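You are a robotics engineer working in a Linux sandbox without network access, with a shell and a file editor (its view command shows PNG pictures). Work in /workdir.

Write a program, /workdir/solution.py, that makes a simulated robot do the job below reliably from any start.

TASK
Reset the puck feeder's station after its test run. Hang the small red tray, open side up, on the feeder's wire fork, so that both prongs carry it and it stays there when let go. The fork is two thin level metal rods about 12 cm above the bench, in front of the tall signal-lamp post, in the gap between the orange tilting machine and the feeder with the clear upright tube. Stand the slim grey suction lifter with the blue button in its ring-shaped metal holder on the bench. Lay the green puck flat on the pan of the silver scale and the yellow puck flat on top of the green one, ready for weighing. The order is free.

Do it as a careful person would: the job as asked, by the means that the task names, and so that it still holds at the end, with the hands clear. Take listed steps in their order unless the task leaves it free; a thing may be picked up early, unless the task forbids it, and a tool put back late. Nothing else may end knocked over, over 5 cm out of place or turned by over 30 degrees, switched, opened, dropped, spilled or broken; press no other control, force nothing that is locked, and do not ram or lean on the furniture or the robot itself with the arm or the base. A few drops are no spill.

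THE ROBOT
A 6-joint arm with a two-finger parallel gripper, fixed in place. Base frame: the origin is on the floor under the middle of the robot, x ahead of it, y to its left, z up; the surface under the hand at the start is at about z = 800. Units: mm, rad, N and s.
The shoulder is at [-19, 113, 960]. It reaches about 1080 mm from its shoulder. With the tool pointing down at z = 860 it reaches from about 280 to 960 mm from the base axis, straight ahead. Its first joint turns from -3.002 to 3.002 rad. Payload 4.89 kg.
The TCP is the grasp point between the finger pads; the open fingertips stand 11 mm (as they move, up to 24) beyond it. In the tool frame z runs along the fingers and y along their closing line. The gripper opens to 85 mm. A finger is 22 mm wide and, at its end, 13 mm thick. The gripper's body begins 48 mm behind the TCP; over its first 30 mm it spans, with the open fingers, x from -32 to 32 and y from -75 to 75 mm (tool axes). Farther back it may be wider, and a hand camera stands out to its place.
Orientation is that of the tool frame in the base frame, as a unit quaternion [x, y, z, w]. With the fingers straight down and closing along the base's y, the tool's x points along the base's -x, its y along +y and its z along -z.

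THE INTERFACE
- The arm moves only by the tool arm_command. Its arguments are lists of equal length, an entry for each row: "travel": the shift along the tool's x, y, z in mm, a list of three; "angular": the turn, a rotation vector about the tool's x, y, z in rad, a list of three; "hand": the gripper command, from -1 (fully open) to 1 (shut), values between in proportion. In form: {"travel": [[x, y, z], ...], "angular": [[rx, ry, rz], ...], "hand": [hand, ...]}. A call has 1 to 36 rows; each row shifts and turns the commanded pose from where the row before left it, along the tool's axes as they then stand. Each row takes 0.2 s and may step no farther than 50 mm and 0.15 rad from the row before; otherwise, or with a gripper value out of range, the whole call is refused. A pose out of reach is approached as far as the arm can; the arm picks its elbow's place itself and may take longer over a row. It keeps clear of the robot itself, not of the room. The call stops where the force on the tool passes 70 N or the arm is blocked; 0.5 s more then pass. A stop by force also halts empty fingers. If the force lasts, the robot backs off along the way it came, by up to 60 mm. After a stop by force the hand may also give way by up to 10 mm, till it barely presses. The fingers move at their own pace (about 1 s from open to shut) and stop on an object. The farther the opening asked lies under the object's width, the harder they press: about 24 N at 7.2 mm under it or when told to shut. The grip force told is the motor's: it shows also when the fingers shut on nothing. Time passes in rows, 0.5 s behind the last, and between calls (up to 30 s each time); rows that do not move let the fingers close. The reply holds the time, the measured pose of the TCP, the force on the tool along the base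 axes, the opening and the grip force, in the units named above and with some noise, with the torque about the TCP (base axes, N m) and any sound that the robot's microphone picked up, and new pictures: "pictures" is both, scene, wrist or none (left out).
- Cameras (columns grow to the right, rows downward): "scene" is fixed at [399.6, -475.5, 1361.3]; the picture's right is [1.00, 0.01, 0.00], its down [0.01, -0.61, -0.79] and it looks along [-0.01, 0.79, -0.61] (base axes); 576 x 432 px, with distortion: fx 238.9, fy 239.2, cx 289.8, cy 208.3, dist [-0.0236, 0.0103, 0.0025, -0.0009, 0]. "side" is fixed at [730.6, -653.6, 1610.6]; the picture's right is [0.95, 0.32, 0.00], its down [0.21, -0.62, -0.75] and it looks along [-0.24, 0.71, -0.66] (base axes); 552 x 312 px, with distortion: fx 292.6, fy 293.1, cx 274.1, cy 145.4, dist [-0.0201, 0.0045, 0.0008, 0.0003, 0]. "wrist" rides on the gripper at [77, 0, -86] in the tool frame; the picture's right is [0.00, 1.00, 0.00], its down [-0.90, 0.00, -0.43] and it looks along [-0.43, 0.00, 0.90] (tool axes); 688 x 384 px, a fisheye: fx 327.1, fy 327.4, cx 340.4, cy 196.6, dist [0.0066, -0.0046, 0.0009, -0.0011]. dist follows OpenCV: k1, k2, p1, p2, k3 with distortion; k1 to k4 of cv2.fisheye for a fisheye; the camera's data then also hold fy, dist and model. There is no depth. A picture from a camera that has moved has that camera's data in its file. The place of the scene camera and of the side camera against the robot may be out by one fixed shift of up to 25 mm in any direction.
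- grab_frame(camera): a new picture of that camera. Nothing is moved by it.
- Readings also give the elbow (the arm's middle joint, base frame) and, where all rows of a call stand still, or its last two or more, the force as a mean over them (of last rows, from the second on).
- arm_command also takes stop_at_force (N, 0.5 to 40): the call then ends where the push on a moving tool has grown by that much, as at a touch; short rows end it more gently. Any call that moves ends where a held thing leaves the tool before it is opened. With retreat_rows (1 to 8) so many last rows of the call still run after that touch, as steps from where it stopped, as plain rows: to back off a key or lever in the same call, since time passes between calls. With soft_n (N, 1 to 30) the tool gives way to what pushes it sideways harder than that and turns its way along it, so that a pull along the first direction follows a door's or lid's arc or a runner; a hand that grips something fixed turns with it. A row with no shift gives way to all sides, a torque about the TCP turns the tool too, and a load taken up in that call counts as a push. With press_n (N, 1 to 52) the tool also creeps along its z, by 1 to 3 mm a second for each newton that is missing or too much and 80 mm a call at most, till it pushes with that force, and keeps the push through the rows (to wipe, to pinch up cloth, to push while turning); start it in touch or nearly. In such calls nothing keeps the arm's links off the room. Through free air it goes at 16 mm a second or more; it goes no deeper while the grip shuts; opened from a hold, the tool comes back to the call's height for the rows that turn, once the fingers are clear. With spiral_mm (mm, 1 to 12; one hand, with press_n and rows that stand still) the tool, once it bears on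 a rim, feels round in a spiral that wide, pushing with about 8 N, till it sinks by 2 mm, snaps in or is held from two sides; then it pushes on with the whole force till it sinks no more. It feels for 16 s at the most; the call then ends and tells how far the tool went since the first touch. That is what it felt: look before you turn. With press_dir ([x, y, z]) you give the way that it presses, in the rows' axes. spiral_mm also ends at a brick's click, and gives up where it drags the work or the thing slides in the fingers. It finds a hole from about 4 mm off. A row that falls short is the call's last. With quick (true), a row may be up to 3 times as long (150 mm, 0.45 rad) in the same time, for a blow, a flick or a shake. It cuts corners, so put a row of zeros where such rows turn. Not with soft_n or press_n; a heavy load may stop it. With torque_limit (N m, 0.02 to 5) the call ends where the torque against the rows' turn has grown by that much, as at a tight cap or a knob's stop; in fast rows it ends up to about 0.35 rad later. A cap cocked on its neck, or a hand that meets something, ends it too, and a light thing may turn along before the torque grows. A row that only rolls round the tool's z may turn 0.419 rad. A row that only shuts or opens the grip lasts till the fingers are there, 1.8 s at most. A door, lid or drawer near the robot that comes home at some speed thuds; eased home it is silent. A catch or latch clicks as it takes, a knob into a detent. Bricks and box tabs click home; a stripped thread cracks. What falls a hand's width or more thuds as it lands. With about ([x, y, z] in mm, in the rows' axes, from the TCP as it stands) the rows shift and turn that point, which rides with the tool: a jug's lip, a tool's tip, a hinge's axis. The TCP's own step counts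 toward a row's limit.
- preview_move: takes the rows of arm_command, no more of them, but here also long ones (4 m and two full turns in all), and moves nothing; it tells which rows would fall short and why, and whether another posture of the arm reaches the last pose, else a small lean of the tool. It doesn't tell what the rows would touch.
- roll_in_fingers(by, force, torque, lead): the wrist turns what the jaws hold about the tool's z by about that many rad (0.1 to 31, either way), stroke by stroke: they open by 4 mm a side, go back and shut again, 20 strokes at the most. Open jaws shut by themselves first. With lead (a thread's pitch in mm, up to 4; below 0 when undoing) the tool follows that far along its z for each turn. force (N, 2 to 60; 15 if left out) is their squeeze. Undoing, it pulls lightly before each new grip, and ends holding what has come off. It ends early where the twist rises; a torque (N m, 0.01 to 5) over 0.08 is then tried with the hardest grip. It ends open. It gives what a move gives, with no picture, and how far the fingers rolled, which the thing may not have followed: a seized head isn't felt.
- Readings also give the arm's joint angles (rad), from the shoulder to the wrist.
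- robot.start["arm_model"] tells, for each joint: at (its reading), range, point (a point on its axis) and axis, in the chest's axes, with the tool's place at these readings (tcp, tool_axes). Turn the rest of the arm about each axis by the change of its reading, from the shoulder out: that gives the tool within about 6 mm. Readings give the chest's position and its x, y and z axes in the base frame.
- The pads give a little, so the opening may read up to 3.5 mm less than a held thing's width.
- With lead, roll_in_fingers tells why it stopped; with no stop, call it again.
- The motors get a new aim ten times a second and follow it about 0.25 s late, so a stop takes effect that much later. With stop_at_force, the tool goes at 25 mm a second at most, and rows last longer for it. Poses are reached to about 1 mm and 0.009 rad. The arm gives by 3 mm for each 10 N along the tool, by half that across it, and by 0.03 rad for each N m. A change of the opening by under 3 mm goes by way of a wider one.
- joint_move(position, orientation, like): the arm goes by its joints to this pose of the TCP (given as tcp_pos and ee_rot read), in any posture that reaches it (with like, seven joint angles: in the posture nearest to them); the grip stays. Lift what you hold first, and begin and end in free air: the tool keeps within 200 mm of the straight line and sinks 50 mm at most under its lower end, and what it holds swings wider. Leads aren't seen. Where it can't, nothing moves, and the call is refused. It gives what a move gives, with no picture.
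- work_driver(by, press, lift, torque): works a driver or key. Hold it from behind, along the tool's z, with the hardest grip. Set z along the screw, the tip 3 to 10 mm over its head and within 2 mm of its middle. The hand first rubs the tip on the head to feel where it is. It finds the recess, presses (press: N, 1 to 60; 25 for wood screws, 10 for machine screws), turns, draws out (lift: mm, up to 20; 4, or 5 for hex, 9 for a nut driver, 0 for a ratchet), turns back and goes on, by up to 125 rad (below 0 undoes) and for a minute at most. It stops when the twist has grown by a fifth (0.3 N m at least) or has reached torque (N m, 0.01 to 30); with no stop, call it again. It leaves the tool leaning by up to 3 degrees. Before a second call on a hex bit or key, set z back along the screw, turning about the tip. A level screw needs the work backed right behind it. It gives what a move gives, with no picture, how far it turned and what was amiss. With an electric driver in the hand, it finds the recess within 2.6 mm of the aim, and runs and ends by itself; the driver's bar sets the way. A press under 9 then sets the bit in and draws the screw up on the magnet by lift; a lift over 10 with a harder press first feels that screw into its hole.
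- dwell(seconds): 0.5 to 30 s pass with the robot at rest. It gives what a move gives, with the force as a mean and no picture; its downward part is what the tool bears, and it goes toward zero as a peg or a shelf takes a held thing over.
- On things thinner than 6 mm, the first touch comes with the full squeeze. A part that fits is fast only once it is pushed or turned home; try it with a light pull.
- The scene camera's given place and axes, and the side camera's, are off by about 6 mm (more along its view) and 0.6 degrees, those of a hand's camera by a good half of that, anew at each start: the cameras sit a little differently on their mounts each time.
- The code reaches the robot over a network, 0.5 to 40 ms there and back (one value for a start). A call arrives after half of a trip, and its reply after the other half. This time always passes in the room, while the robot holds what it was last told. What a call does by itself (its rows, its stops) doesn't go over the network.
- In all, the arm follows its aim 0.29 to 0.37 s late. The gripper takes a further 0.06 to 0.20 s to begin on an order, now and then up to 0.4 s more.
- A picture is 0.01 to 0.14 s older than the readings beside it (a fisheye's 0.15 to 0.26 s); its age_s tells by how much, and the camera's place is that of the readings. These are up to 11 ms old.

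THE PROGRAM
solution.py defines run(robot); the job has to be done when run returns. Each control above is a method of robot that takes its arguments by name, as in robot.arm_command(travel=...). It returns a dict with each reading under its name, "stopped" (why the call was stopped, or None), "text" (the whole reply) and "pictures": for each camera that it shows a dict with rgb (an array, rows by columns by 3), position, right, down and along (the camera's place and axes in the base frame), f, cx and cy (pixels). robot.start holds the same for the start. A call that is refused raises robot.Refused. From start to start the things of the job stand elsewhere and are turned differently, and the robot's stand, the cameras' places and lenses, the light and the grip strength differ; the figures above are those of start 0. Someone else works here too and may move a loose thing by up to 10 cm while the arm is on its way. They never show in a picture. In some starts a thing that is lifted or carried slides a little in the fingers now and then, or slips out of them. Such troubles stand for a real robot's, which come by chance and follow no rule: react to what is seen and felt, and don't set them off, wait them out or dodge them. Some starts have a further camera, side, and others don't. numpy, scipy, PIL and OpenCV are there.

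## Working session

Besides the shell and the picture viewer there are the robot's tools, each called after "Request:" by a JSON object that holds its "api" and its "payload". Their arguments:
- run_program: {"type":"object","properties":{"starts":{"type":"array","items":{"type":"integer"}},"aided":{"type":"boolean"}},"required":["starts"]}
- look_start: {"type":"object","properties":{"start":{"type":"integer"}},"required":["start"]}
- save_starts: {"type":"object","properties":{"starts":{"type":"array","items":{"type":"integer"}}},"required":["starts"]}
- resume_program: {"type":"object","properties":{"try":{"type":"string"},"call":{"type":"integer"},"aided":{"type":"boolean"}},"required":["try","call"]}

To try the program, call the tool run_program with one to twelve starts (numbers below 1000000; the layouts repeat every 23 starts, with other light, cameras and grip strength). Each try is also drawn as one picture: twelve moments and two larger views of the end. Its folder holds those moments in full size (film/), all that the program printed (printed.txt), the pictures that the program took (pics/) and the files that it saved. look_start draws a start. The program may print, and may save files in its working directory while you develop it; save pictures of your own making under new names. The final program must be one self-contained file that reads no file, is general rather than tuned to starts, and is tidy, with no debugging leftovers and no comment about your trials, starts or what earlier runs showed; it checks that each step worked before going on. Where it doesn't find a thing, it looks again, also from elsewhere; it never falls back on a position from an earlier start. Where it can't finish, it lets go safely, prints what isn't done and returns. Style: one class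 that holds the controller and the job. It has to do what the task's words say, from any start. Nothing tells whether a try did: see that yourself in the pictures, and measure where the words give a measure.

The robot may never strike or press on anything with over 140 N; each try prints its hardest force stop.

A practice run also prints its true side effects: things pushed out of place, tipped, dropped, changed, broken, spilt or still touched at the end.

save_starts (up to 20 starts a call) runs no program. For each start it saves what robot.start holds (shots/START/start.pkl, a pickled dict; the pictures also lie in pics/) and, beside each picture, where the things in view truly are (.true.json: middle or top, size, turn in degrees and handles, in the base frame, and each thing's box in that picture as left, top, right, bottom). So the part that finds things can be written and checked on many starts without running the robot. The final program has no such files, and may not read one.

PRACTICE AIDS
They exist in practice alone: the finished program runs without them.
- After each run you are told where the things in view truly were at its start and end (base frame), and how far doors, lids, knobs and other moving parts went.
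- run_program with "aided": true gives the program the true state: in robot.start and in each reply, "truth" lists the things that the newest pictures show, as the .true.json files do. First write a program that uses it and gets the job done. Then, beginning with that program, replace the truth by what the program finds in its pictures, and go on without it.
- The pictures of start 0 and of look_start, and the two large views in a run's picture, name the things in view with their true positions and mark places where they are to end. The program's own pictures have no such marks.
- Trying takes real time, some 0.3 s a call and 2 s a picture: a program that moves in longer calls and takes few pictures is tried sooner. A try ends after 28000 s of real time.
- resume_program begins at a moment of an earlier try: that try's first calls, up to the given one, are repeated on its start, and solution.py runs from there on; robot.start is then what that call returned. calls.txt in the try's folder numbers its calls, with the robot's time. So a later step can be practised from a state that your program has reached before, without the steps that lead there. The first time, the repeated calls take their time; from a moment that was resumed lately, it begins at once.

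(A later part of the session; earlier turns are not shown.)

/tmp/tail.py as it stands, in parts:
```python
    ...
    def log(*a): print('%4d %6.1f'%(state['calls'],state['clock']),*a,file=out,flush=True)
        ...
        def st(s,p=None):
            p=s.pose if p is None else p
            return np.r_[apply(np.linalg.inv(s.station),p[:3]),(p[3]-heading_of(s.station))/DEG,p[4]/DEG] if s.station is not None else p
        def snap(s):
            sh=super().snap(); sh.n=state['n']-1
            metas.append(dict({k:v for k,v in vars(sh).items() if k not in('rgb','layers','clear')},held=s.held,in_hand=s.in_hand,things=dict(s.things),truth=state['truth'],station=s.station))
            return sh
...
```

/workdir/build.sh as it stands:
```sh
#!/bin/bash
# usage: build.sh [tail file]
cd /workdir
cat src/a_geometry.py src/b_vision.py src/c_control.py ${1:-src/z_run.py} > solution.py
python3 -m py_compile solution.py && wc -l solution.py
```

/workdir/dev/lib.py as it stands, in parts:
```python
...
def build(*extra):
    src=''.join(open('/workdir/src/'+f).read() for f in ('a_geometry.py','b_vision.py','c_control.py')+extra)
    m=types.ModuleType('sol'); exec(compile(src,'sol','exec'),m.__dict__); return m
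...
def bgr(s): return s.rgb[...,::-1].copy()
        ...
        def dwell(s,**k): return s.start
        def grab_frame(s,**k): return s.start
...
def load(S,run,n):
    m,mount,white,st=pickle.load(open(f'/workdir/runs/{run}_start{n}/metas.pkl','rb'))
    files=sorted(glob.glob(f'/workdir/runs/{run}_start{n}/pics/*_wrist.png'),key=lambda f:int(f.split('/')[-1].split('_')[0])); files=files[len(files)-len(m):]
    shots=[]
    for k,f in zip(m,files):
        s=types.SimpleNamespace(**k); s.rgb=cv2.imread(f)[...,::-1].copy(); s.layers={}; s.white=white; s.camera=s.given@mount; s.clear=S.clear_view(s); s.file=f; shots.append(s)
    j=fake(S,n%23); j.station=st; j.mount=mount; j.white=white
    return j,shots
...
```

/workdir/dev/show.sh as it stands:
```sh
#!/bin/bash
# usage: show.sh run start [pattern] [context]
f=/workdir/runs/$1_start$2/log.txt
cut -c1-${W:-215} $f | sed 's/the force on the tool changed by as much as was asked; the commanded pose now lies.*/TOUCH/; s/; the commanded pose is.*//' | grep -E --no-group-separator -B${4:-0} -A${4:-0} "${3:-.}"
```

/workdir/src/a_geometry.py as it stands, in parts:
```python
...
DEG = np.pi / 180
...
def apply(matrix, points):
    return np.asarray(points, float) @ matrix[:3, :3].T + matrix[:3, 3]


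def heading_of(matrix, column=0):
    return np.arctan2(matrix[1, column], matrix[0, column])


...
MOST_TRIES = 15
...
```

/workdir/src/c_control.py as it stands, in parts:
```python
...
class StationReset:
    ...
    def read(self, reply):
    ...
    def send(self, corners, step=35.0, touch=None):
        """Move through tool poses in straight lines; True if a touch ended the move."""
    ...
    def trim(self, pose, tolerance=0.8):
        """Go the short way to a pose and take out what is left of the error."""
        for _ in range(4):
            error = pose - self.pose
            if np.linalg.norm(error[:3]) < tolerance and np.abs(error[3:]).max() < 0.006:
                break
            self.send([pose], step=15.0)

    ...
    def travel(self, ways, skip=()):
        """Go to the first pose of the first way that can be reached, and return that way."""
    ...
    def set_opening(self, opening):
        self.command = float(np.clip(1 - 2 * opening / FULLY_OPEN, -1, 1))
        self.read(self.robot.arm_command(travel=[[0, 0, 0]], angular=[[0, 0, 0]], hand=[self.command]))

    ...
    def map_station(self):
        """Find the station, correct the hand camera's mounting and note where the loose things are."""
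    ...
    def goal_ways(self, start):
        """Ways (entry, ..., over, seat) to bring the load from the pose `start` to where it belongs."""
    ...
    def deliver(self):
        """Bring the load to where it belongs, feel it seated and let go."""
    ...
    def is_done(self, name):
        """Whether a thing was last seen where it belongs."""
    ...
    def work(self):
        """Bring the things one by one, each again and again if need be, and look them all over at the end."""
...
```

View /workdir/runs/025_start132/film.png

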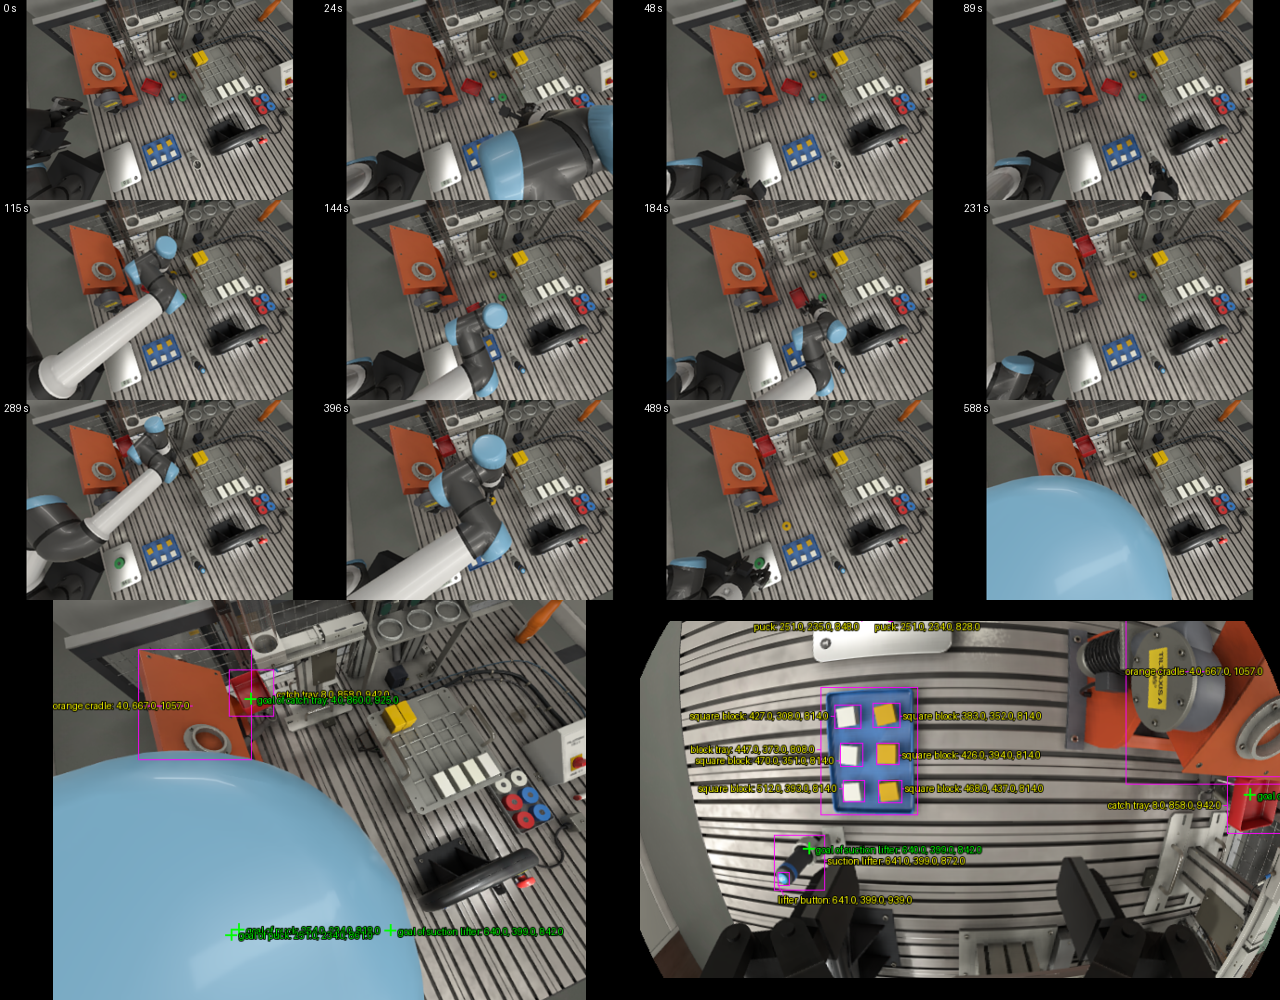

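```bash
cd /workdir; python3 - <<'E'
import glob,re
n=0
for f in sorted(glob.glob('runs/0*/log.txt')):
    if f.split('/')[1][:3] not in ('013','014','016','019','023','025'): continue
    n+=1; L=open(f).read().split('\n')
    for i,l in enumerate(L):
        m=re.search(r'TROUBLE the (tray|lifter) (slipped|has slid|doesn|could).*?(\[.*?\])',l)
        if m:
            nx=next((x for x in L[i+1:] if 'note '+m[1] in x),'')
            print(f.split('/')[1],m[1],m[2],m[3],'->',re.sub(r'.*shares','',nx)[:90])
        m=re.search(r'moved \[(.*?)\]',l)
        if m and 'grip lifter' in L[i-1] and max(abs(float(v)) for v in m[1].split())>5: print('    ',f.split('/')[1],'lifter slide',m[1])
print(n)
E
```

```text
013_start0 lifter slipped [  61.6 -592.6  982.2   14.5   25. ] ->  [0.53] at [664.5 -88.5 864.5] slant 0.0 ERR [-1.5 -0.5  0.5] true tilt 0
013_start0 tray slipped [-213.  -448.3  877.7  128.7   10. ] ->  [1.0] at [351.   23.7 817.5] slant 0.0 ERR [ 0.  -0.3  0.5] true tilt 0 yawerr 0.6
013_start0 tray slipped [  35.2 -478.1  879.8   20.5    9.8] ->  [1.0] at [535.3  20.9 817.5] slant 0.0 ERR [-0.7 -0.1  0.5] true tilt 0 yawerr 0.5
013_start0 tray slipped [  55.  -180.3  985.3   92.7   37.6] ->  [0.91] at [638.2 288.9 817.5] slant 0.0 ERR [ 0.2 -1.1  0.5] true tilt 0 yawerr -0.3
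014_start6 tray slipped [  42.6 -530.3  886.7   95.1   37.5] ->  [1.0] at [603.  140.7 817.5] slant 0.0 ERR [ 1.  -0.3  0.5] true tilt 0 yawerr -0.4
014_start8 tray slipped [ 119.8 -382.9  894.8   91.2   37.8] ->  [0.95] at [714.6 141.4 817.5] slant 0.0 ERR [-0.4  0.4  0.5] true tilt 0 yawerr -0.1
014_start8 tray slipped [  42.   -59.2 1000.9   92.1   40.7] ->  [0.51, 0.65, 0.16, 0.26] at [645.3 572.2 933.3] slant 13.0 ERR [-16.7  20.2  -8.7] true t
016_start0 tray slipped [ 111.7 -455.4  871.    98.9   38. ] ->  [1.0] at [675.6  83.7 817.5] slant 0.0 ERR [-0.4 -0.3  0.5] true tilt 0 yawerr -0.3
016_start6 tray slipped [  20.3 -525.4  885.9   95.9   37.8] ->  [1.0] at [583.6 149.2 817.5] slant 0.0 ERR [ 0.6 -0.8  0.5] true tilt 0 yawerr 0.3
019_start102 tray slipped [ 113.8 -445.2  891.9   61.4   37.9] ->  [0.98] at [620.3  82.9 817.5] slant 0.0
019_start104 tray slipped [  93.6 -413.3  871.5  140.    38.2] ->  [1.0] at [314.3 586.1 817.5] slant 0.0
019_start108 tray slipped [  35.2 -507.7  871.   118.4   38.1] ->  [1.0] at [632.5  78.2 817.5] slant 0.0
     019_start109 lifter slide  8.9  0.  29.2
     023_start113 lifter slide  7.  -0.1 22.5
023_start117 tray slipped [-197.3 -598.1  872.9   16.7   37.9] ->  [0.93] at [476.1 -91.1 817.5] slant 0.0
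023_start117 tray slipped [-238.  -604.3  871.1   13.4   38. ] ->  [0.93] at [462.7 -95.2 817.5] slant 0.0
023_start119 tray slipped [  75.7 -232.6  960.8   92.5   37.5] ->  [0.99] at [ 698.7 -321.7  817.5] slant 0.0
025_start122 tray slipped [  81.5 -217.2  952.2   89.7   38.5] ->  [0.99] at [ 754.2 -378.3  817.5] slant 0.0
     025_start127 lifter slide  7.3 -0.1  8.2
     025_start127 lifter slide -3.8  0.5  6. 
025_start130 tray slipped [ -74.8 -541.1  870.6   -2.1   38.1] ->  [0.92] at [589.4 153.9 817.5] slant 0.0
025_start130 tray slipped [ -88.3 -539.8  870.9   -4.4   38.1] ->  [0.91] at [582.1 153.9 817.5] slant 0.0
     025_start132 lifter slide  6.9  0.4 27.4
025_start132 tray slipped [  91.7 -292.1  932.6   95.    37.8] ->  [1.0] at [309.3 665.  817.5] slant 0.0
54
```

```bash
cd /workdir; cat > dev/t_tray.py <<'E'


def main(j):
    global JOB, MOST_TRIES
    JOB=('tray',); MOST_TRIES=7
    rng=np.random.default_rng(int(abs(sum(j.robot.start['tcp_pos']))*10))
    drops=list(rng.permutation([0.0,0.3,0.45,0.6,0.75])[:3])
    j.map_station(); deliver=j.deliver
    def dropping():
        if not drops: return deliver()
        f=drops.pop(); way=j.travel(j.goal_ways(j.pose)); j.trim(way[0])
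        j.send([way[0]+f*(way[1]-way[0])],step=8.0); j.snap()
        print('drop at',f,j.st())
        j.robot.arm_command(travel=[[0,0,0]]*2,angular=[[0,0,0]]*2,hand=[1-2*8/85]*2); j.robot.dwell(seconds=1.0)
        r=j.robot.grab_frame(camera='scene')
        for t in r.get('truth') or []:
            if t['name']=='catch tray': print('   lies at',apply(np.linalg.inv(j.station),t['centre']),'tilt',t.get('tilt'),'yaw',t['yaw']-heading_of(j.station)/DEG)
        j.set_opening(0); j.read(j.robot.dwell(seconds=0.5))
        print('still held')
    j.deliver=dropping
    j.work(); print('done',j.is_done('tray'))
E
cat dev/log.py dev/t_tray.py > /tmp/tail.py; ./build.sh /tmp/tail.py
```

```text
1520 solution.py
```

Request:
{"api": "run_program", "payload": {"starts": [0,3,8,12,19], "aided": true}}

```text
start 0: the program ran to its end; ended at 360 s after 293 calls; force stops 0; side effects: none; picture: runs/026_start0/film.png
truly, at the start (base frame, mm): catch tray middle [346.0, 27.0, 817.0], turned -52.0 degrees; tray fork under the feeder outlet top [611.0, 505.0, 925.0], turned 0.0 degrees; suction lifter middle [689.0, -114.0, 864.0], turned 88.0 degrees; lifter holder top [735.0, -270.0, 842.0], turned 0.0 degrees; puck middle [806.0, -17.0, 810.0], turned 162.0 degrees; bench scale pan top [345.0, -245.0, 818.0], turned 0.0 degrees; puck middle [799.0, 279.0, 810.0], turned 55.0 degrees; orange cradle middle [474.0, 369.0, 1057.0], turned to 41.0 degrees (shut -45.0, open 45.0)
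truly, at the end (base frame, mm): catch tray middle [613.0, 504.0, 942.0], turned -175.0 degrees; tray fork under the feeder outlet top [611.0, 505.0, 925.0], turned 0.0 degrees; suction lifter middle [689.0, -114.0, 864.0], turned 88.0 degrees; lifter holder top [735.0, -270.0, 842.0], turned 0.0 degrees; puck middle [806.0, -17.0, 810.0], turned 162.0 degrees; bench scale pan top [345.0, -245.0, 818.0], turned 0.0 degrees; puck middle [799.0, 279.0, 810.0], turned 55.0 degrees; orange cradle middle [474.0, 369.0, 1057.0], turned to 41.0 degrees (shut -45.0, open 45.0); pusher middle [797.0, 505.0, 1055.0], slid to 0.0 (shut 0.0, open 78.0); box middle [932.0, 225.0, 996.0], turned 1.0 degrees; box middle [930.0, 223.0, 1016.0], turned 1.0 degrees; box middle [963.0, 225.0, 996.0], turned 1.0 degrees; box middle [962.0, 223.0, 1016.0], turned 0.0 degrees; pocket tray middle [1006.0, 122.0, 1009.0], turned 1.0 degrees
truly, parts that move: orange cradle turns from -45 (shut) to 45 (open) degrees: 41 at the start, 41 to 41 on the way, 41 at the end; lifter button slides from 0 (shut) to 2 (open) mm: -0 at the start, -0 to -0 on the way, -0 at the end; pendant feed key slides from 0 (shut) to 2 (open) mm: -0 at the start, -0 to -0 on the way, -0 at the end; scan key slides from 0 (shut) to 2 (open) mm: -0 at the start, -0 to -0 on the way, -0 at the end; mode switch turns from -35 (shut) to 35 (open) degrees: 35 at the start, 35 to 35 on the way, 35 at the end; clear key slides from 0 (shut) to 2 (open) mm: -0 at the start, -0 to -0 on the way, -0 at the end; bench scale tare button slides from 0 (shut) to 2 (open) mm: -0 at the start, -0 to -0 on the way, -0 at the end; pusher slides from 0 (shut) to 78 (open) mm: 0 at the start, 0 to 0 on the way, 0 at the end
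drop at 0.45 [  53.  -117.9  982.1   91.7   36.8]
   lies at [  32.2 -192.4  817. ] tilt 0 yaw -65.04877438086307
trouble: the tray slipped out of the fingers
trouble: the tray slipped out of the fingers
drop at 0.0 [  61.2 -183.4  984.3   91.9   38.2]
   lies at [  31.2 -133.4  822. ] tilt 4 yaw -32.04877438086306
trouble: the tray slipped out of the fingers
trouble: the tray slipped out of the fingers
done True

start 3: the program ran to its end; ended at 309 s after 273 calls; force stops 0; side effects: none; picture: runs/026_start3/film.png
truly, at the start (base frame, mm): catch tray middle [402.0, -209.0, 817.0], turned 91.0 degrees; tray fork under the feeder outlet top [931.0, -75.0, 925.0], turned -45.0 degrees; suction lifter middle [726.0, -408.0, 864.0], turned 85.0 degrees; lifter holder top [471.0, -710.0, 842.0], turned -45.0 degrees; puck middle [776.0, -546.0, 810.0], turned -9.0 degrees; bench scale pan top [285.0, -344.0, 818.0], turned -45.0 degrees; puck middle [818.0, -338.0, 810.0], turned 118.0 degrees; orange cradle middle [738.0, -74.0, 1057.0], turned to 41.0 degrees (shut -45.0, open 45.0)
truly, at the end (base frame, mm): catch tray middle [771.0, -215.0, 835.0], turned -53.0 degrees; tray fork under the feeder outlet top [931.0, -75.0, 925.0], turned -45.0 degrees; suction lifter middle [726.0, -408.0, 864.0], turned 85.0 degrees; lifter holder top [471.0, -710.0, 842.0], turned -45.0 degrees; puck middle [776.0, -546.0, 810.0], turned -9.0 degrees; bench scale pan top [285.0, -344.0, 818.0], turned -45.0 degrees; puck middle [818.0, -338.0, 810.0], turned 118.0 degrees; lifter button middle [726.0, -408.0, 931.0], slid to -0.0 (shut 0.0, open 2.0); orange cradle middle [738.0, -74.0, 1057.0], turned to 41.0 degrees (shut -45.0, open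 45.0); box middle [957.0, -500.0, 1016.0], turned -44.0 degrees; box middle [959.0, -500.0, 996.0], turned -44.0 degrees; box middle [982.0, -522.0, 996.0], turned -44.0 degrees; box middle [980.0, -522.0, 1016.0], turned -45.0 degrees; pusher middle [1062.0, -206.0, 1055.0], slid to 0.0 (shut 0.0, open 78.0); pocket tray middle [940.0, -624.0, 1009.0], turned -44.0 degrees; box middle [839.0, -668.0, 996.0], turned -44.0 degrees
truly, parts that move: orange cradle turns from -45 (shut) to 45 (open) degrees: 41 at the start, 41 to 41 on the way, 41 at the end; lifter button slides from 0 (shut) to 2 (open) mm: -0 at the start, -0 to -0 on the way, -0 at the end; bench scale tare button slides from 0 (shut) to 2 (open) mm: -0 at the start, -0 to -0 on the way, -0 at the end; mode switch turns from -35 (shut) to 35 (open) degrees: 35 at the start, 35 to 35 on the way, 35 at the end; pendant feed key slides from 0 (shut) to 2 (open) mm: -0 at the start, -0 to -0 on the way, -0 at the end; scan key slides from 0 (shut) to 2 (open) mm: -0 at the start, -0 to -0 on the way, -0 at the end; clear key slides from 0 (shut) to 2 (open) mm: -0 at the start, -0 to -0 on the way, -0 at the end; pusher slides from 0 (shut) to 78 (open) mm: 0 at the start, 0 to 0 on the way, 0 at the end
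drop at 0.3 [  50.9 -141.   984.    92.4   36.1]
   lies at [ -21.8 -203.3  838. ] tilt 20 yaw -20.00002948361218
trouble: the tray slipped out of the fingers
trouble: no room to take the tray
trouble: the fingers missed the tray
trouble: the fingers missed the tray
trouble: the fingers missed the tray
trouble: the fingers missed the tray
trouble: the fingers missed the tray
done False

start 8: the program ran to its end; ended at 455 s after 399 calls; force stops 0; side effects: catch tray is still touched; catch tray was dropped, not set down; picture: runs/026_start8/film.png
truly, at the start (base frame, mm): catch tray middle [577.0, 111.0, 817.0], turned 177.0 degrees; tray fork under the feeder outlet top [661.0, 555.0, 925.0], turned 0.0 degrees; suction lifter middle [775.0, -64.0, 864.0], turned 110.0 degrees; lifter holder top [785.0, -220.0, 842.0], turned 0.0 degrees; puck middle [867.0, -37.0, 810.0], turned -152.0 degrees; bench scale pan top [395.0, -67.0, 818.0], turned 0.0 degrees; puck middle [764.0, 313.0, 810.0], turned -4.0 degrees; lifter button middle [775.0, -64.0, 931.0], slid to -0.0 (shut 0.0, open 2.0); square block middle [570.0, -137.0, 814.0], turned 5.0 degrees; bench scale tare button middle [450.0, -171.0, 819.0], slid to -0.0 (shut 0.0, open 2.0); square block middle [630.0, -137.0, 814.0], turned -8.0 degrees; square block middle [570.0, -75.0, 814.0], turned 11.0 degrees; square block middle [630.0, -75.0, 814.0], turned -3.0 degrees; block tray middle [630.0, -105.0, 808.0], turned -1.0 degrees; square block middle [690.0, -137.0, 814.0], turned 2.0 degrees; bench scale middle [395.0, -85.0, 809.0], turned 0.0 degrees
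truly, at the end (base frame, mm): catch tray middle [676.0, 348.0, 845.0], turned 172.0 degrees; tray fork under the feeder outlet top [661.0, 555.0, 925.0], turned 0.0 degrees; suction lifter middle [775.0, -64.0, 864.0], turned 110.0 degrees; lifter holder top [785.0, -220.0, 842.0], turned 0.0 degrees; puck middle [867.0, -37.0, 810.0], turned -152.0 degrees; bench scale pan top [395.0, -67.0, 818.0], turned 0.0 degrees; puck middle [764.0, 313.0, 810.0], turned -4.0 degrees; orange cradle middle [524.0, 419.0, 1057.0], turned to 41.0 degrees (shut -45.0, open 45.0); pusher middle [847.0, 555.0, 1055.0], slid to 0.0 (shut 0.0, open 78.0); box middle [982.0, 275.0, 996.0], turned 1.0 degrees; box middle [980.0, 273.0, 1016.0], turned 1.0 degrees; box middle [1013.0, 275.0, 996.0], turned 1.0 degrees; box middle [1012.0, 273.0, 1016.0], turned 0.0 degrees; pocket tray middle [1056.0, 172.0, 1009.0], turned 1.0 degrees; box middle [1016.0, 70.0, 996.0], turned 1.0 degrees
truly, parts that move: lifter button slides from 0 (shut) to 2 (open) mm: -0 at the start, -0 to -0 on the way, -0 at the end; bench scale tare button slides from 0 (shut) to 2 (open) mm: -0 at the start, -0 to -0 on the way, -0 at the end; orange cradle turns from -45 (shut) to 45 (open) degrees: 41 at the start, 41 to 41 on the way, 41 at the end; pendant feed key slides from 0 (shut) to 2 (open) mm: -0 at the start, -0 to -0 on the way, -0 at the end; scan key slides from 0 (shut) to 2 (open) mm: -0 at the start, -0 to -0 on the way, -0 at the end; clear key slides from 0 (shut) to 2 (open) mm: -0 at the start, -0 to -0 on the way, -0 at the end; mode switch turns from -35 (shut) to 35 (open) degrees: 35 at the start, 35 to 35 on the way, 35 at the end; pusher slides from 0 (shut) to 78 (open) mm: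 0 at the start, 0 to 0 on the way, 0 at the end
drop at 0.3 [  52.1 -139.9  983.    93.9   38.1]
   lies at [  14.6 -212.1  845. ] tilt 90 yaw -25.97047309221804
trouble: the tray slipped out of the fingers
trouble: something is in the way of the tray
trouble: something is in the way of the tray
trouble: the fingers missed the tray
trouble: something is in the way of the tray
trouble: something is in the way of the tray
trouble: the arm fell short of its aim
done False

start 12: the program ran to its end; ended at 399 s after 321 calls; force stops 0; side effects: none; picture: runs/026_start12/film.png
truly, at the start (base frame, mm): catch tray middle [302.0, 585.0, 817.0], turned 95.0 degrees; tray fork under the feeder outlet top [4.0, 860.0, 925.0], turned 45.0 degrees; suction lifter middle [474.0, 478.0, 864.0], turned -63.0 degrees; lifter holder top [640.0, 400.0, 842.0], turned 45.0 degrees; puck middle [432.0, 528.0, 810.0], turned -150.0 degrees; bench scale pan top [359.0, 129.0, 818.0], turned 45.0 degrees; puck middle [598.0, 562.0, 810.0], turned 4.0 degrees; lifter button middle [474.0, 478.0, 931.0], slid to -0.0 (shut 0.0, open 2.0); orange cradle middle [3.0, 667.0, 1057.0], turned to 41.0 degrees (shut -45.0, open 45.0)
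truly, at the end (base frame, mm): catch tray middle [5.0, 857.0, 942.0], turned 52.0 degrees; tray fork under the feeder outlet top [4.0, 860.0, 925.0], turned 45.0 degrees; suction lifter middle [474.0, 478.0, 864.0], turned -63.0 degrees; lifter holder top [640.0, 400.0, 842.0], turned 45.0 degrees; puck middle [432.0, 528.0, 810.0], turned -150.0 degrees; bench scale pan top [359.0, 129.0, 818.0], turned 45.0 degrees; puck middle [598.0, 562.0, 810.0], turned 4.0 degrees; orange cradle middle [3.0, 667.0, 1057.0], turned to 41.0 degrees (shut -45.0, open 45.0); pusher middle [136.0, 992.0, 1055.0], slid to 0.0 (shut 0.0, open 78.0); box middle [430.0, 886.0, 1016.0], turned 46.0 degrees; box middle [429.0, 888.0, 996.0], turned 46.0 degrees; box middle [452.0, 909.0, 1016.0], turned 45.0 degrees; box middle [451.0, 911.0, 996.0], turned 46.0 degrees; pocket tray middle [554.0, 869.0, 1009.0], turned 46.0 degrees
truly, parts that move: lifter button slides from 0 (shut) to 2 (open) mm: -0 at the start, -0 to -0 on the way, -0 at the end; orange cradle turns from -45 (shut) to 45 (open) degrees: 41 at the start, 41 to 41 on the way, 41 at the end; pendant feed key slides from 0 (shut) to 2 (open) mm: -0 at the start, -0 to -0 on the way, -0 at the end; scan key slides from 0 (shut) to 2 (open) mm: -0 at the start, -0 to -0 on the way, -0 at the end; mode switch turns from -35 (shut) to 35 (open) degrees: 35 at the start, 35 to 35 on the way, 35 at the end; clear key slides from 0 (shut) to 2 (open) mm: -0 at the start, -0 to -0 on the way, -0 at the end; bench scale tare button slides from 0 (shut) to 2 (open) mm: -0 at the start, -0 to -0 on the way, -0 at the end; pusher slides from 0 (shut) to 78 (open) mm: 0 at the start, 0 to 0 on the way, 0 at the end
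trouble: the fingers missed the tray
drop at 0.0 [  56.8 -182.6  984.6   91.7   36. ]
   lies at [  23.9 -132.8  817. ] tilt 0 yaw -28.974521231540344
trouble: the tray slipped out of the fingers
drop at 0.45 [  52.6 -117.1  981.6   94.7   37.8]
   lies at [ -11.4 -213.4  837. ] tilt 17 yaw 101.02547876845966
trouble: the tray slipped out of the fingers
drop at 0.75 [ 48.9 -77.3 977.4  94.2  38.1]
   lies at [  2.7 -38.  948. ] tilt 5 yaw 4.0254787684596565
still held
done True

start 19: the program ran to its end; ended at 432 s after 353 calls; force stops 0; side effects: none; picture: runs/026_start19/film.png
truly, at the start (base frame, mm): catch tray middle [413.0, 472.0, 817.0], turned -23.0 degrees; tray fork under the feeder outlet top [75.0, 789.0, 925.0], turned 45.0 degrees; suction lifter middle [564.0, 643.0, 864.0], turned -70.0 degrees; lifter holder top [711.0, 329.0, 842.0], turned 45.0 degrees; puck middle [621.0, 580.0, 810.0], turned 154.0 degrees; bench scale pan top [320.0, 168.0, 818.0], turned 45.0 degrees; puck middle [344.0, 664.0, 810.0], turned 110.0 degrees; orange cradle middle [74.0, 596.0, 1057.0], turned to 41.0 degrees (shut -45.0, open 45.0)
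truly, at the end (base frame, mm): catch tray middle [77.0, 789.0, 942.0], turned 52.0 degrees; tray fork under the feeder outlet top [75.0, 789.0, 925.0], turned 45.0 degrees; suction lifter middle [564.0, 643.0, 864.0], turned -70.0 degrees; lifter holder top [711.0, 329.0, 842.0], turned 45.0 degrees; puck middle [621.0, 580.0, 810.0], turned 154.0 degrees; bench scale pan top [320.0, 168.0, 818.0], turned 45.0 degrees; puck middle [344.0, 664.0, 810.0], turned 110.0 degrees; orange cradle middle [74.0, 596.0, 1057.0], turned to 41.0 degrees (shut -45.0, open 45.0); pusher middle [207.0, 921.0, 1055.0], slid to 0.0 (shut 0.0, open 78.0); box middle [500.0, 815.0, 1016.0], turned 46.0 degrees; box middle [500.0, 818.0, 996.0], turned 46.0 degrees; box middle [522.0, 840.0, 996.0], turned 46.0 degrees; box middle [523.0, 838.0, 1016.0], turned 45.0 degrees; lifter button middle [564.0, 643.0, 931.0], slid to -0.0 (shut 0.0, open 2.0); pocket tray middle [625.0, 798.0, 1009.0], turned 46.0 degrees
truly, parts that move: orange cradle turns from -45 (shut) to 45 (open) degrees: 41 at the start, 41 to 41 on the way, 41 at the end; bench scale tare button slides from 0 (shut) to 2 (open) mm: -0 at the start, -0 to -0 on the way, -0 at the end; lifter button slides from 0 (shut) to 2 (open) mm: -0 at the start, -0 to -0 on the way, -0 at the end; pendant feed key slides from 0 (shut) to 2 (open) mm: -0 at the start, -0 to -0 on the way, -0 at the end; scan key slides from 0 (shut) to 2 (open) mm: -0 at the start, -0 to -0 on the way, -0 at the end; mode switch turns from -35 (shut) to 35 (open) degrees: 35 at the start, 35 to 35 on the way, 35 at the end; clear key slides from 0 (shut) to 2 (open) mm: -0 at the start, -0 to -0 on the way, -0 at the end; pusher slides from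 0 (shut) to 78 (open) mm: 0 at the start, 0 to 0 on the way, 0 at the end
drop at 0.45 [  51.7 -122.2  980.1   92.1   35.9]
   lies at [  54.7 -172.7  817. ] tilt 0 yaw 19.03188548590112
trouble: the tray slipped out of the fingers
drop at 0.0 [  58.4 -181.2  984.4   94.4   37.9]
   lies at [  44. -148.  817.] tilt 0 yaw -20.96811451409888
trouble: the tray slipped out of the fingers
drop at 0.75 [ 49.5 -77.9 977.4  94.   38.3]
   lies at [  3.7 -38.4 948. ] tilt 5 yaw 4.031885485901121
still held
trouble: the fingers missed the tray
done True
```

```bash
cd /workdir; for n in 3 8; do echo == $n; W=230 dev/show.sh 026 $n | grep -v preview | sed -n '/slipped/,$p' | sed 's/shares \[.*\] at/at/' | head -34 ; done; cat > /tmp/a.py <<'E'
import sys; sys.path.insert(0,'/workdir/dev')
from lib import *
S=build(); ims=[]
for n in (3,8):
    j,sh=load(S,'026',n)
    k=[i for i,s in enumerate(sh) if s.held=='tray'][-1]
    ims.append(np.hstack([bgr(s) for s in sh[k+1:k+3]]))
cv2.imwrite('/tmp/a.png',np.vstack(ims))
E
python3 /tmp/a.py
```

```text
== 3
 103  118.6 TROUBLE the tray slipped out of the fingers [  50.9 -141.1  984.    91.9   36.2] ['bring', 'dropping', 'set_opening', 'read']
 113  128.0 note tray pics 20 - 21 at [ 771.2 -192.7  830.5] slant 14.7 ERR [-0.8 10.3 -7.5] true tilt 20 yawerr -3.2
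 113  128.0 PICK tray True
 113  128.0 no room
 113  128.0 PICK tray False
 113  128.0 no room
 113  128.0 TROUBLE no room to take the tray [  45.  -149.9 1000.7   92.1   36.3] ['bring']
 123  138.8 note tray pics 22 - 23 shares [0.28, 0.44, 0.11, 0.33, 0.12, 0.2] NOT FOUND
 152  169.3 note lifter pics 24 - 30 at [ 726.  -408.5  864.5] slant 0.0 ERR [ 0.  -0.5  0.5] true tilt 0
 152  169.3 note yellow puck pics 24 - 30 at [ 818.5 -338.7  810. ] slant 0.0 ERR [ 0.5 -0.7  0. ] true tilt 0
 152  169.3 note green puck pics 24 - 30 at [ 776.4 -546.2  810. ] slant 0.0 ERR [ 0.4 -0.2 -0. ] true tilt 0
 152  169.3 note tray pics 24 - 30 at [ 772.6 -202.9  837.9] slant 19.7 ERR [ 0.6  0.1 -0.1] true tilt 20 yawerr 2.4
 152  169.3 note scale pics 24 - 30 at [ 274.  -356.6  809. ] slant 0.0 ERR [2.  0.4 0. ] true tilt 0
 152  169.3 note block tray pics 24 - 30 at [ 425.2 -537.6  812.5] slant 0.0 ERR [ 1.2 -0.6  4.5] true tilt 0
 152  169.3 PICK tray True
 152  169.3 no room
 152  169.3 PICK tray False
 157  179.6 note tray pics 31 - 31 at [ 772.  -202.8  837.9] slant 19.7 ERR [-0.   0.2 -0.1] true tilt 20 yawerr 3.0
 166  191.5 BAD GRIP w 2.5 0.8888888888888888 [ 4.6 -0.1 -9.6]
 168  193.9 TROUBLE the fingers missed the tray [  -7.1 -268.8  937.5  162.9   19.9] ['bring', 'pick', 'pick']
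 178  203.6 note tray pics 33 - 34 at [ 771.3 -202.3  837.8] slant 21.0 ERR [ 0.3 -0.3 -0.2] true tilt 21 yawerr 2.4
 178  203.6 PICK tray True
 178  203.6 no room
 178  203.6 PICK tray False
 183  208.7 note tray pics 35 - 35 at [ 771.3 -202.8  837.8] slant 21.0 ERR [ 0.3 -0.8 -0.2] true tilt 21 yawerr 2.3
 191  218.2 BAD GRIP w 2.8 0.8333333333333334 [ 2.3  1.  -8.1]
 193  220.6 TROUBLE the fingers missed the tray [   7.1 -274.4  926.4  163.2   30.2] ['bring', 'pick', 'pick']
 203  230.4 note tray pics 37 - 38 at [ 770.5 -203.4  837.9] slant 20.3 ERR [ 0.5 -0.4 -0.1] true tilt 21 yawerr 1.7
 203  230.4 PICK tray True
 203  230.4 no room
 203  230.4 PICK tray False
 208  235.7 note tray pics 39 - 39 at [ 770.2 -203.3  837.9] slant 20.3 ERR [ 0.2 -0.3 -0.1] true tilt 21 yawerr 1.6
 218  246.7 BAD GRIP w 2.9 0.7564102564102564 [ 3.2  1.4 -7.9]
 220  249.1 TROUBLE the fingers missed the tray [   6.6 -274.2  928.4  163.4   29.6] ['bring', 'pick', 'pick']
== 8
  76   86.1 TROUBLE the tray slipped out of the fingers [  52.1 -139.9  983.    93.9   38.1] ['bring', 'dropping', 'set_opening', 'read']
  86   96.0 note tray pics 17 - 18 shares [0.35, 0.41, 0.27, 0.3, 0.16, 0.2, 0.19, 0.41] NOT FOUND
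 115  127.9 note lifter pics 19 - 25 at [774.3 -63.6 864.5] slant 0.0 ERR [-0.7  0.4  0.5] true tilt 0
 115  127.9 note yellow puck pics 19 - 25 at [763.3 313.1 810. ] slant 0.0 ERR [-0.7  0.1 -0. ] true tilt 0
 115  127.9 note green puck pics 19 - 25 at [866.3 -36.6 810. ] slant 0.0 ERR [-0.7  0.4 -0. ] true tilt 0
 115  127.9 note tray pics 19 - 25 at [675.7 344.  842.6] slant 88.6 ERR [ 0.7  1.  -2.4] true tilt 90 yawerr 0.2
 115  127.9 note scale pics 19 - 25 at [394.7 -83.2 809. ] slant 0.0 ERR [-0.3  1.8 -0. ] true tilt 0
 115  127.9 note block tray pics 19 - 25 at [ 629.5 -104.8  812.5] slant 0.0 ERR [-0.5  0.2  4.5] true tilt 0
 115  127.9 PICK tray True
 115  127.9 no room
 115  127.9 PICK tray False
 120  137.7 note tray pics 26 - 26 at [672.9 344.5 842.6] slant 88.6 ERR [-2.1  1.5 -2.4] true tilt 90 yawerr 1.6
 121  139.9    ! arm_command [710.3, 392.9, 915.1] F [-0.5, 0.0, 0.6] w 30.0 stopped in row 2: TOUCH
 122  140.8 TROUBLE something is in the way of the tray [  51.3 -163.9  940.1  155.4    9.9] ['bring', 'pick', 'pick']
 132  151.3 note tray pics 27 - 28 at [665.8 352.1 834.1] slant 45.6 ERR [ -9.2   9.1 -10.9] true tilt 90 yawerr -6.4
 132  151.3 PICK tray True
 132  151.3 no room
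 132  151.3 PICK tray False
 137  156.6 note tray pics 29 - 29 at [657.3 352.6 839.3] slant 0.0 ERR [-17.7   9.6  -5.7] true tilt 90 yawerr -0.1
 142  159.8 note tray pics 30 - 30 at [660.3 350.9 839.3] slant 0.0 ERR [-14.7   7.9  -5.7] true tilt 90 yawerr 0.4
 143  161.6    ! arm_command [711.5, 392.7, 915.8] F [-0.1, 0.0, 2.1] w 30.2 stopped in row 2: TOUCH
 144  162.5 TROUBLE something is in the way of the tray [  55.6 -165.8  930.   154.4   19.7] ['bring', 'pick', 'pick']
 154  172.6 note tray pics 31 - 32 shares [0.36, 0.39, 0.17, 0.38, 0.13, 0.2, 0.27, 0.32, 0.12, 0.18, 0.05, 0.03] NOT FOUND
 183  204.3 note lifter pics 33 - 39 at [774.3 -63.4 864.5] slant 0.0 ERR [-0.7  0.6  0.5] true tilt 0
 183  204.3 note yellow puck pics 33 - 39 at [763.2 313.4 810. ] slant 0.0 ERR [-0.8  0.4 -0. ] true tilt 0
 183  204.3 note green puck pics 33 - 39 at [866.3 -36.5 810. ] slant 0.0 ERR [-0.7  0.5 -0. ] true tilt 0
 183  204.3 note tray pics 33 - 39 at [667.  361.6 807.1] slant 63.4 ERR [ -8.   18.6 -37.9] true tilt 90 yawerr -5.9
 183  204.3 note scale pics 33 - 39 at [394.8 -84.9 809. ] slant 0.0 ERR [-0.2  0.1 -0. ] true tilt 0
 183  204.3 note block tray pics 33 - 39 at [ 629.5 -104.8  812.5] slant 0.0 ERR [-0.5  0.2  4.5] true tilt 0
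 183  204.3 PICK tray True
 183  204.3 no room
 183  204.3 PICK tray False
 188  214.4 note tray pics 40 - 40 shares [0.32, 0.25, 0.4, 0.32, 0.32] NOT FOUND
 197  221.5 note tray pics 41 - 42 shares [0.33, 0.46, 0.1, 0.37, 0.12, 0.17, 0.26, 0.32] NOT FOUND
```

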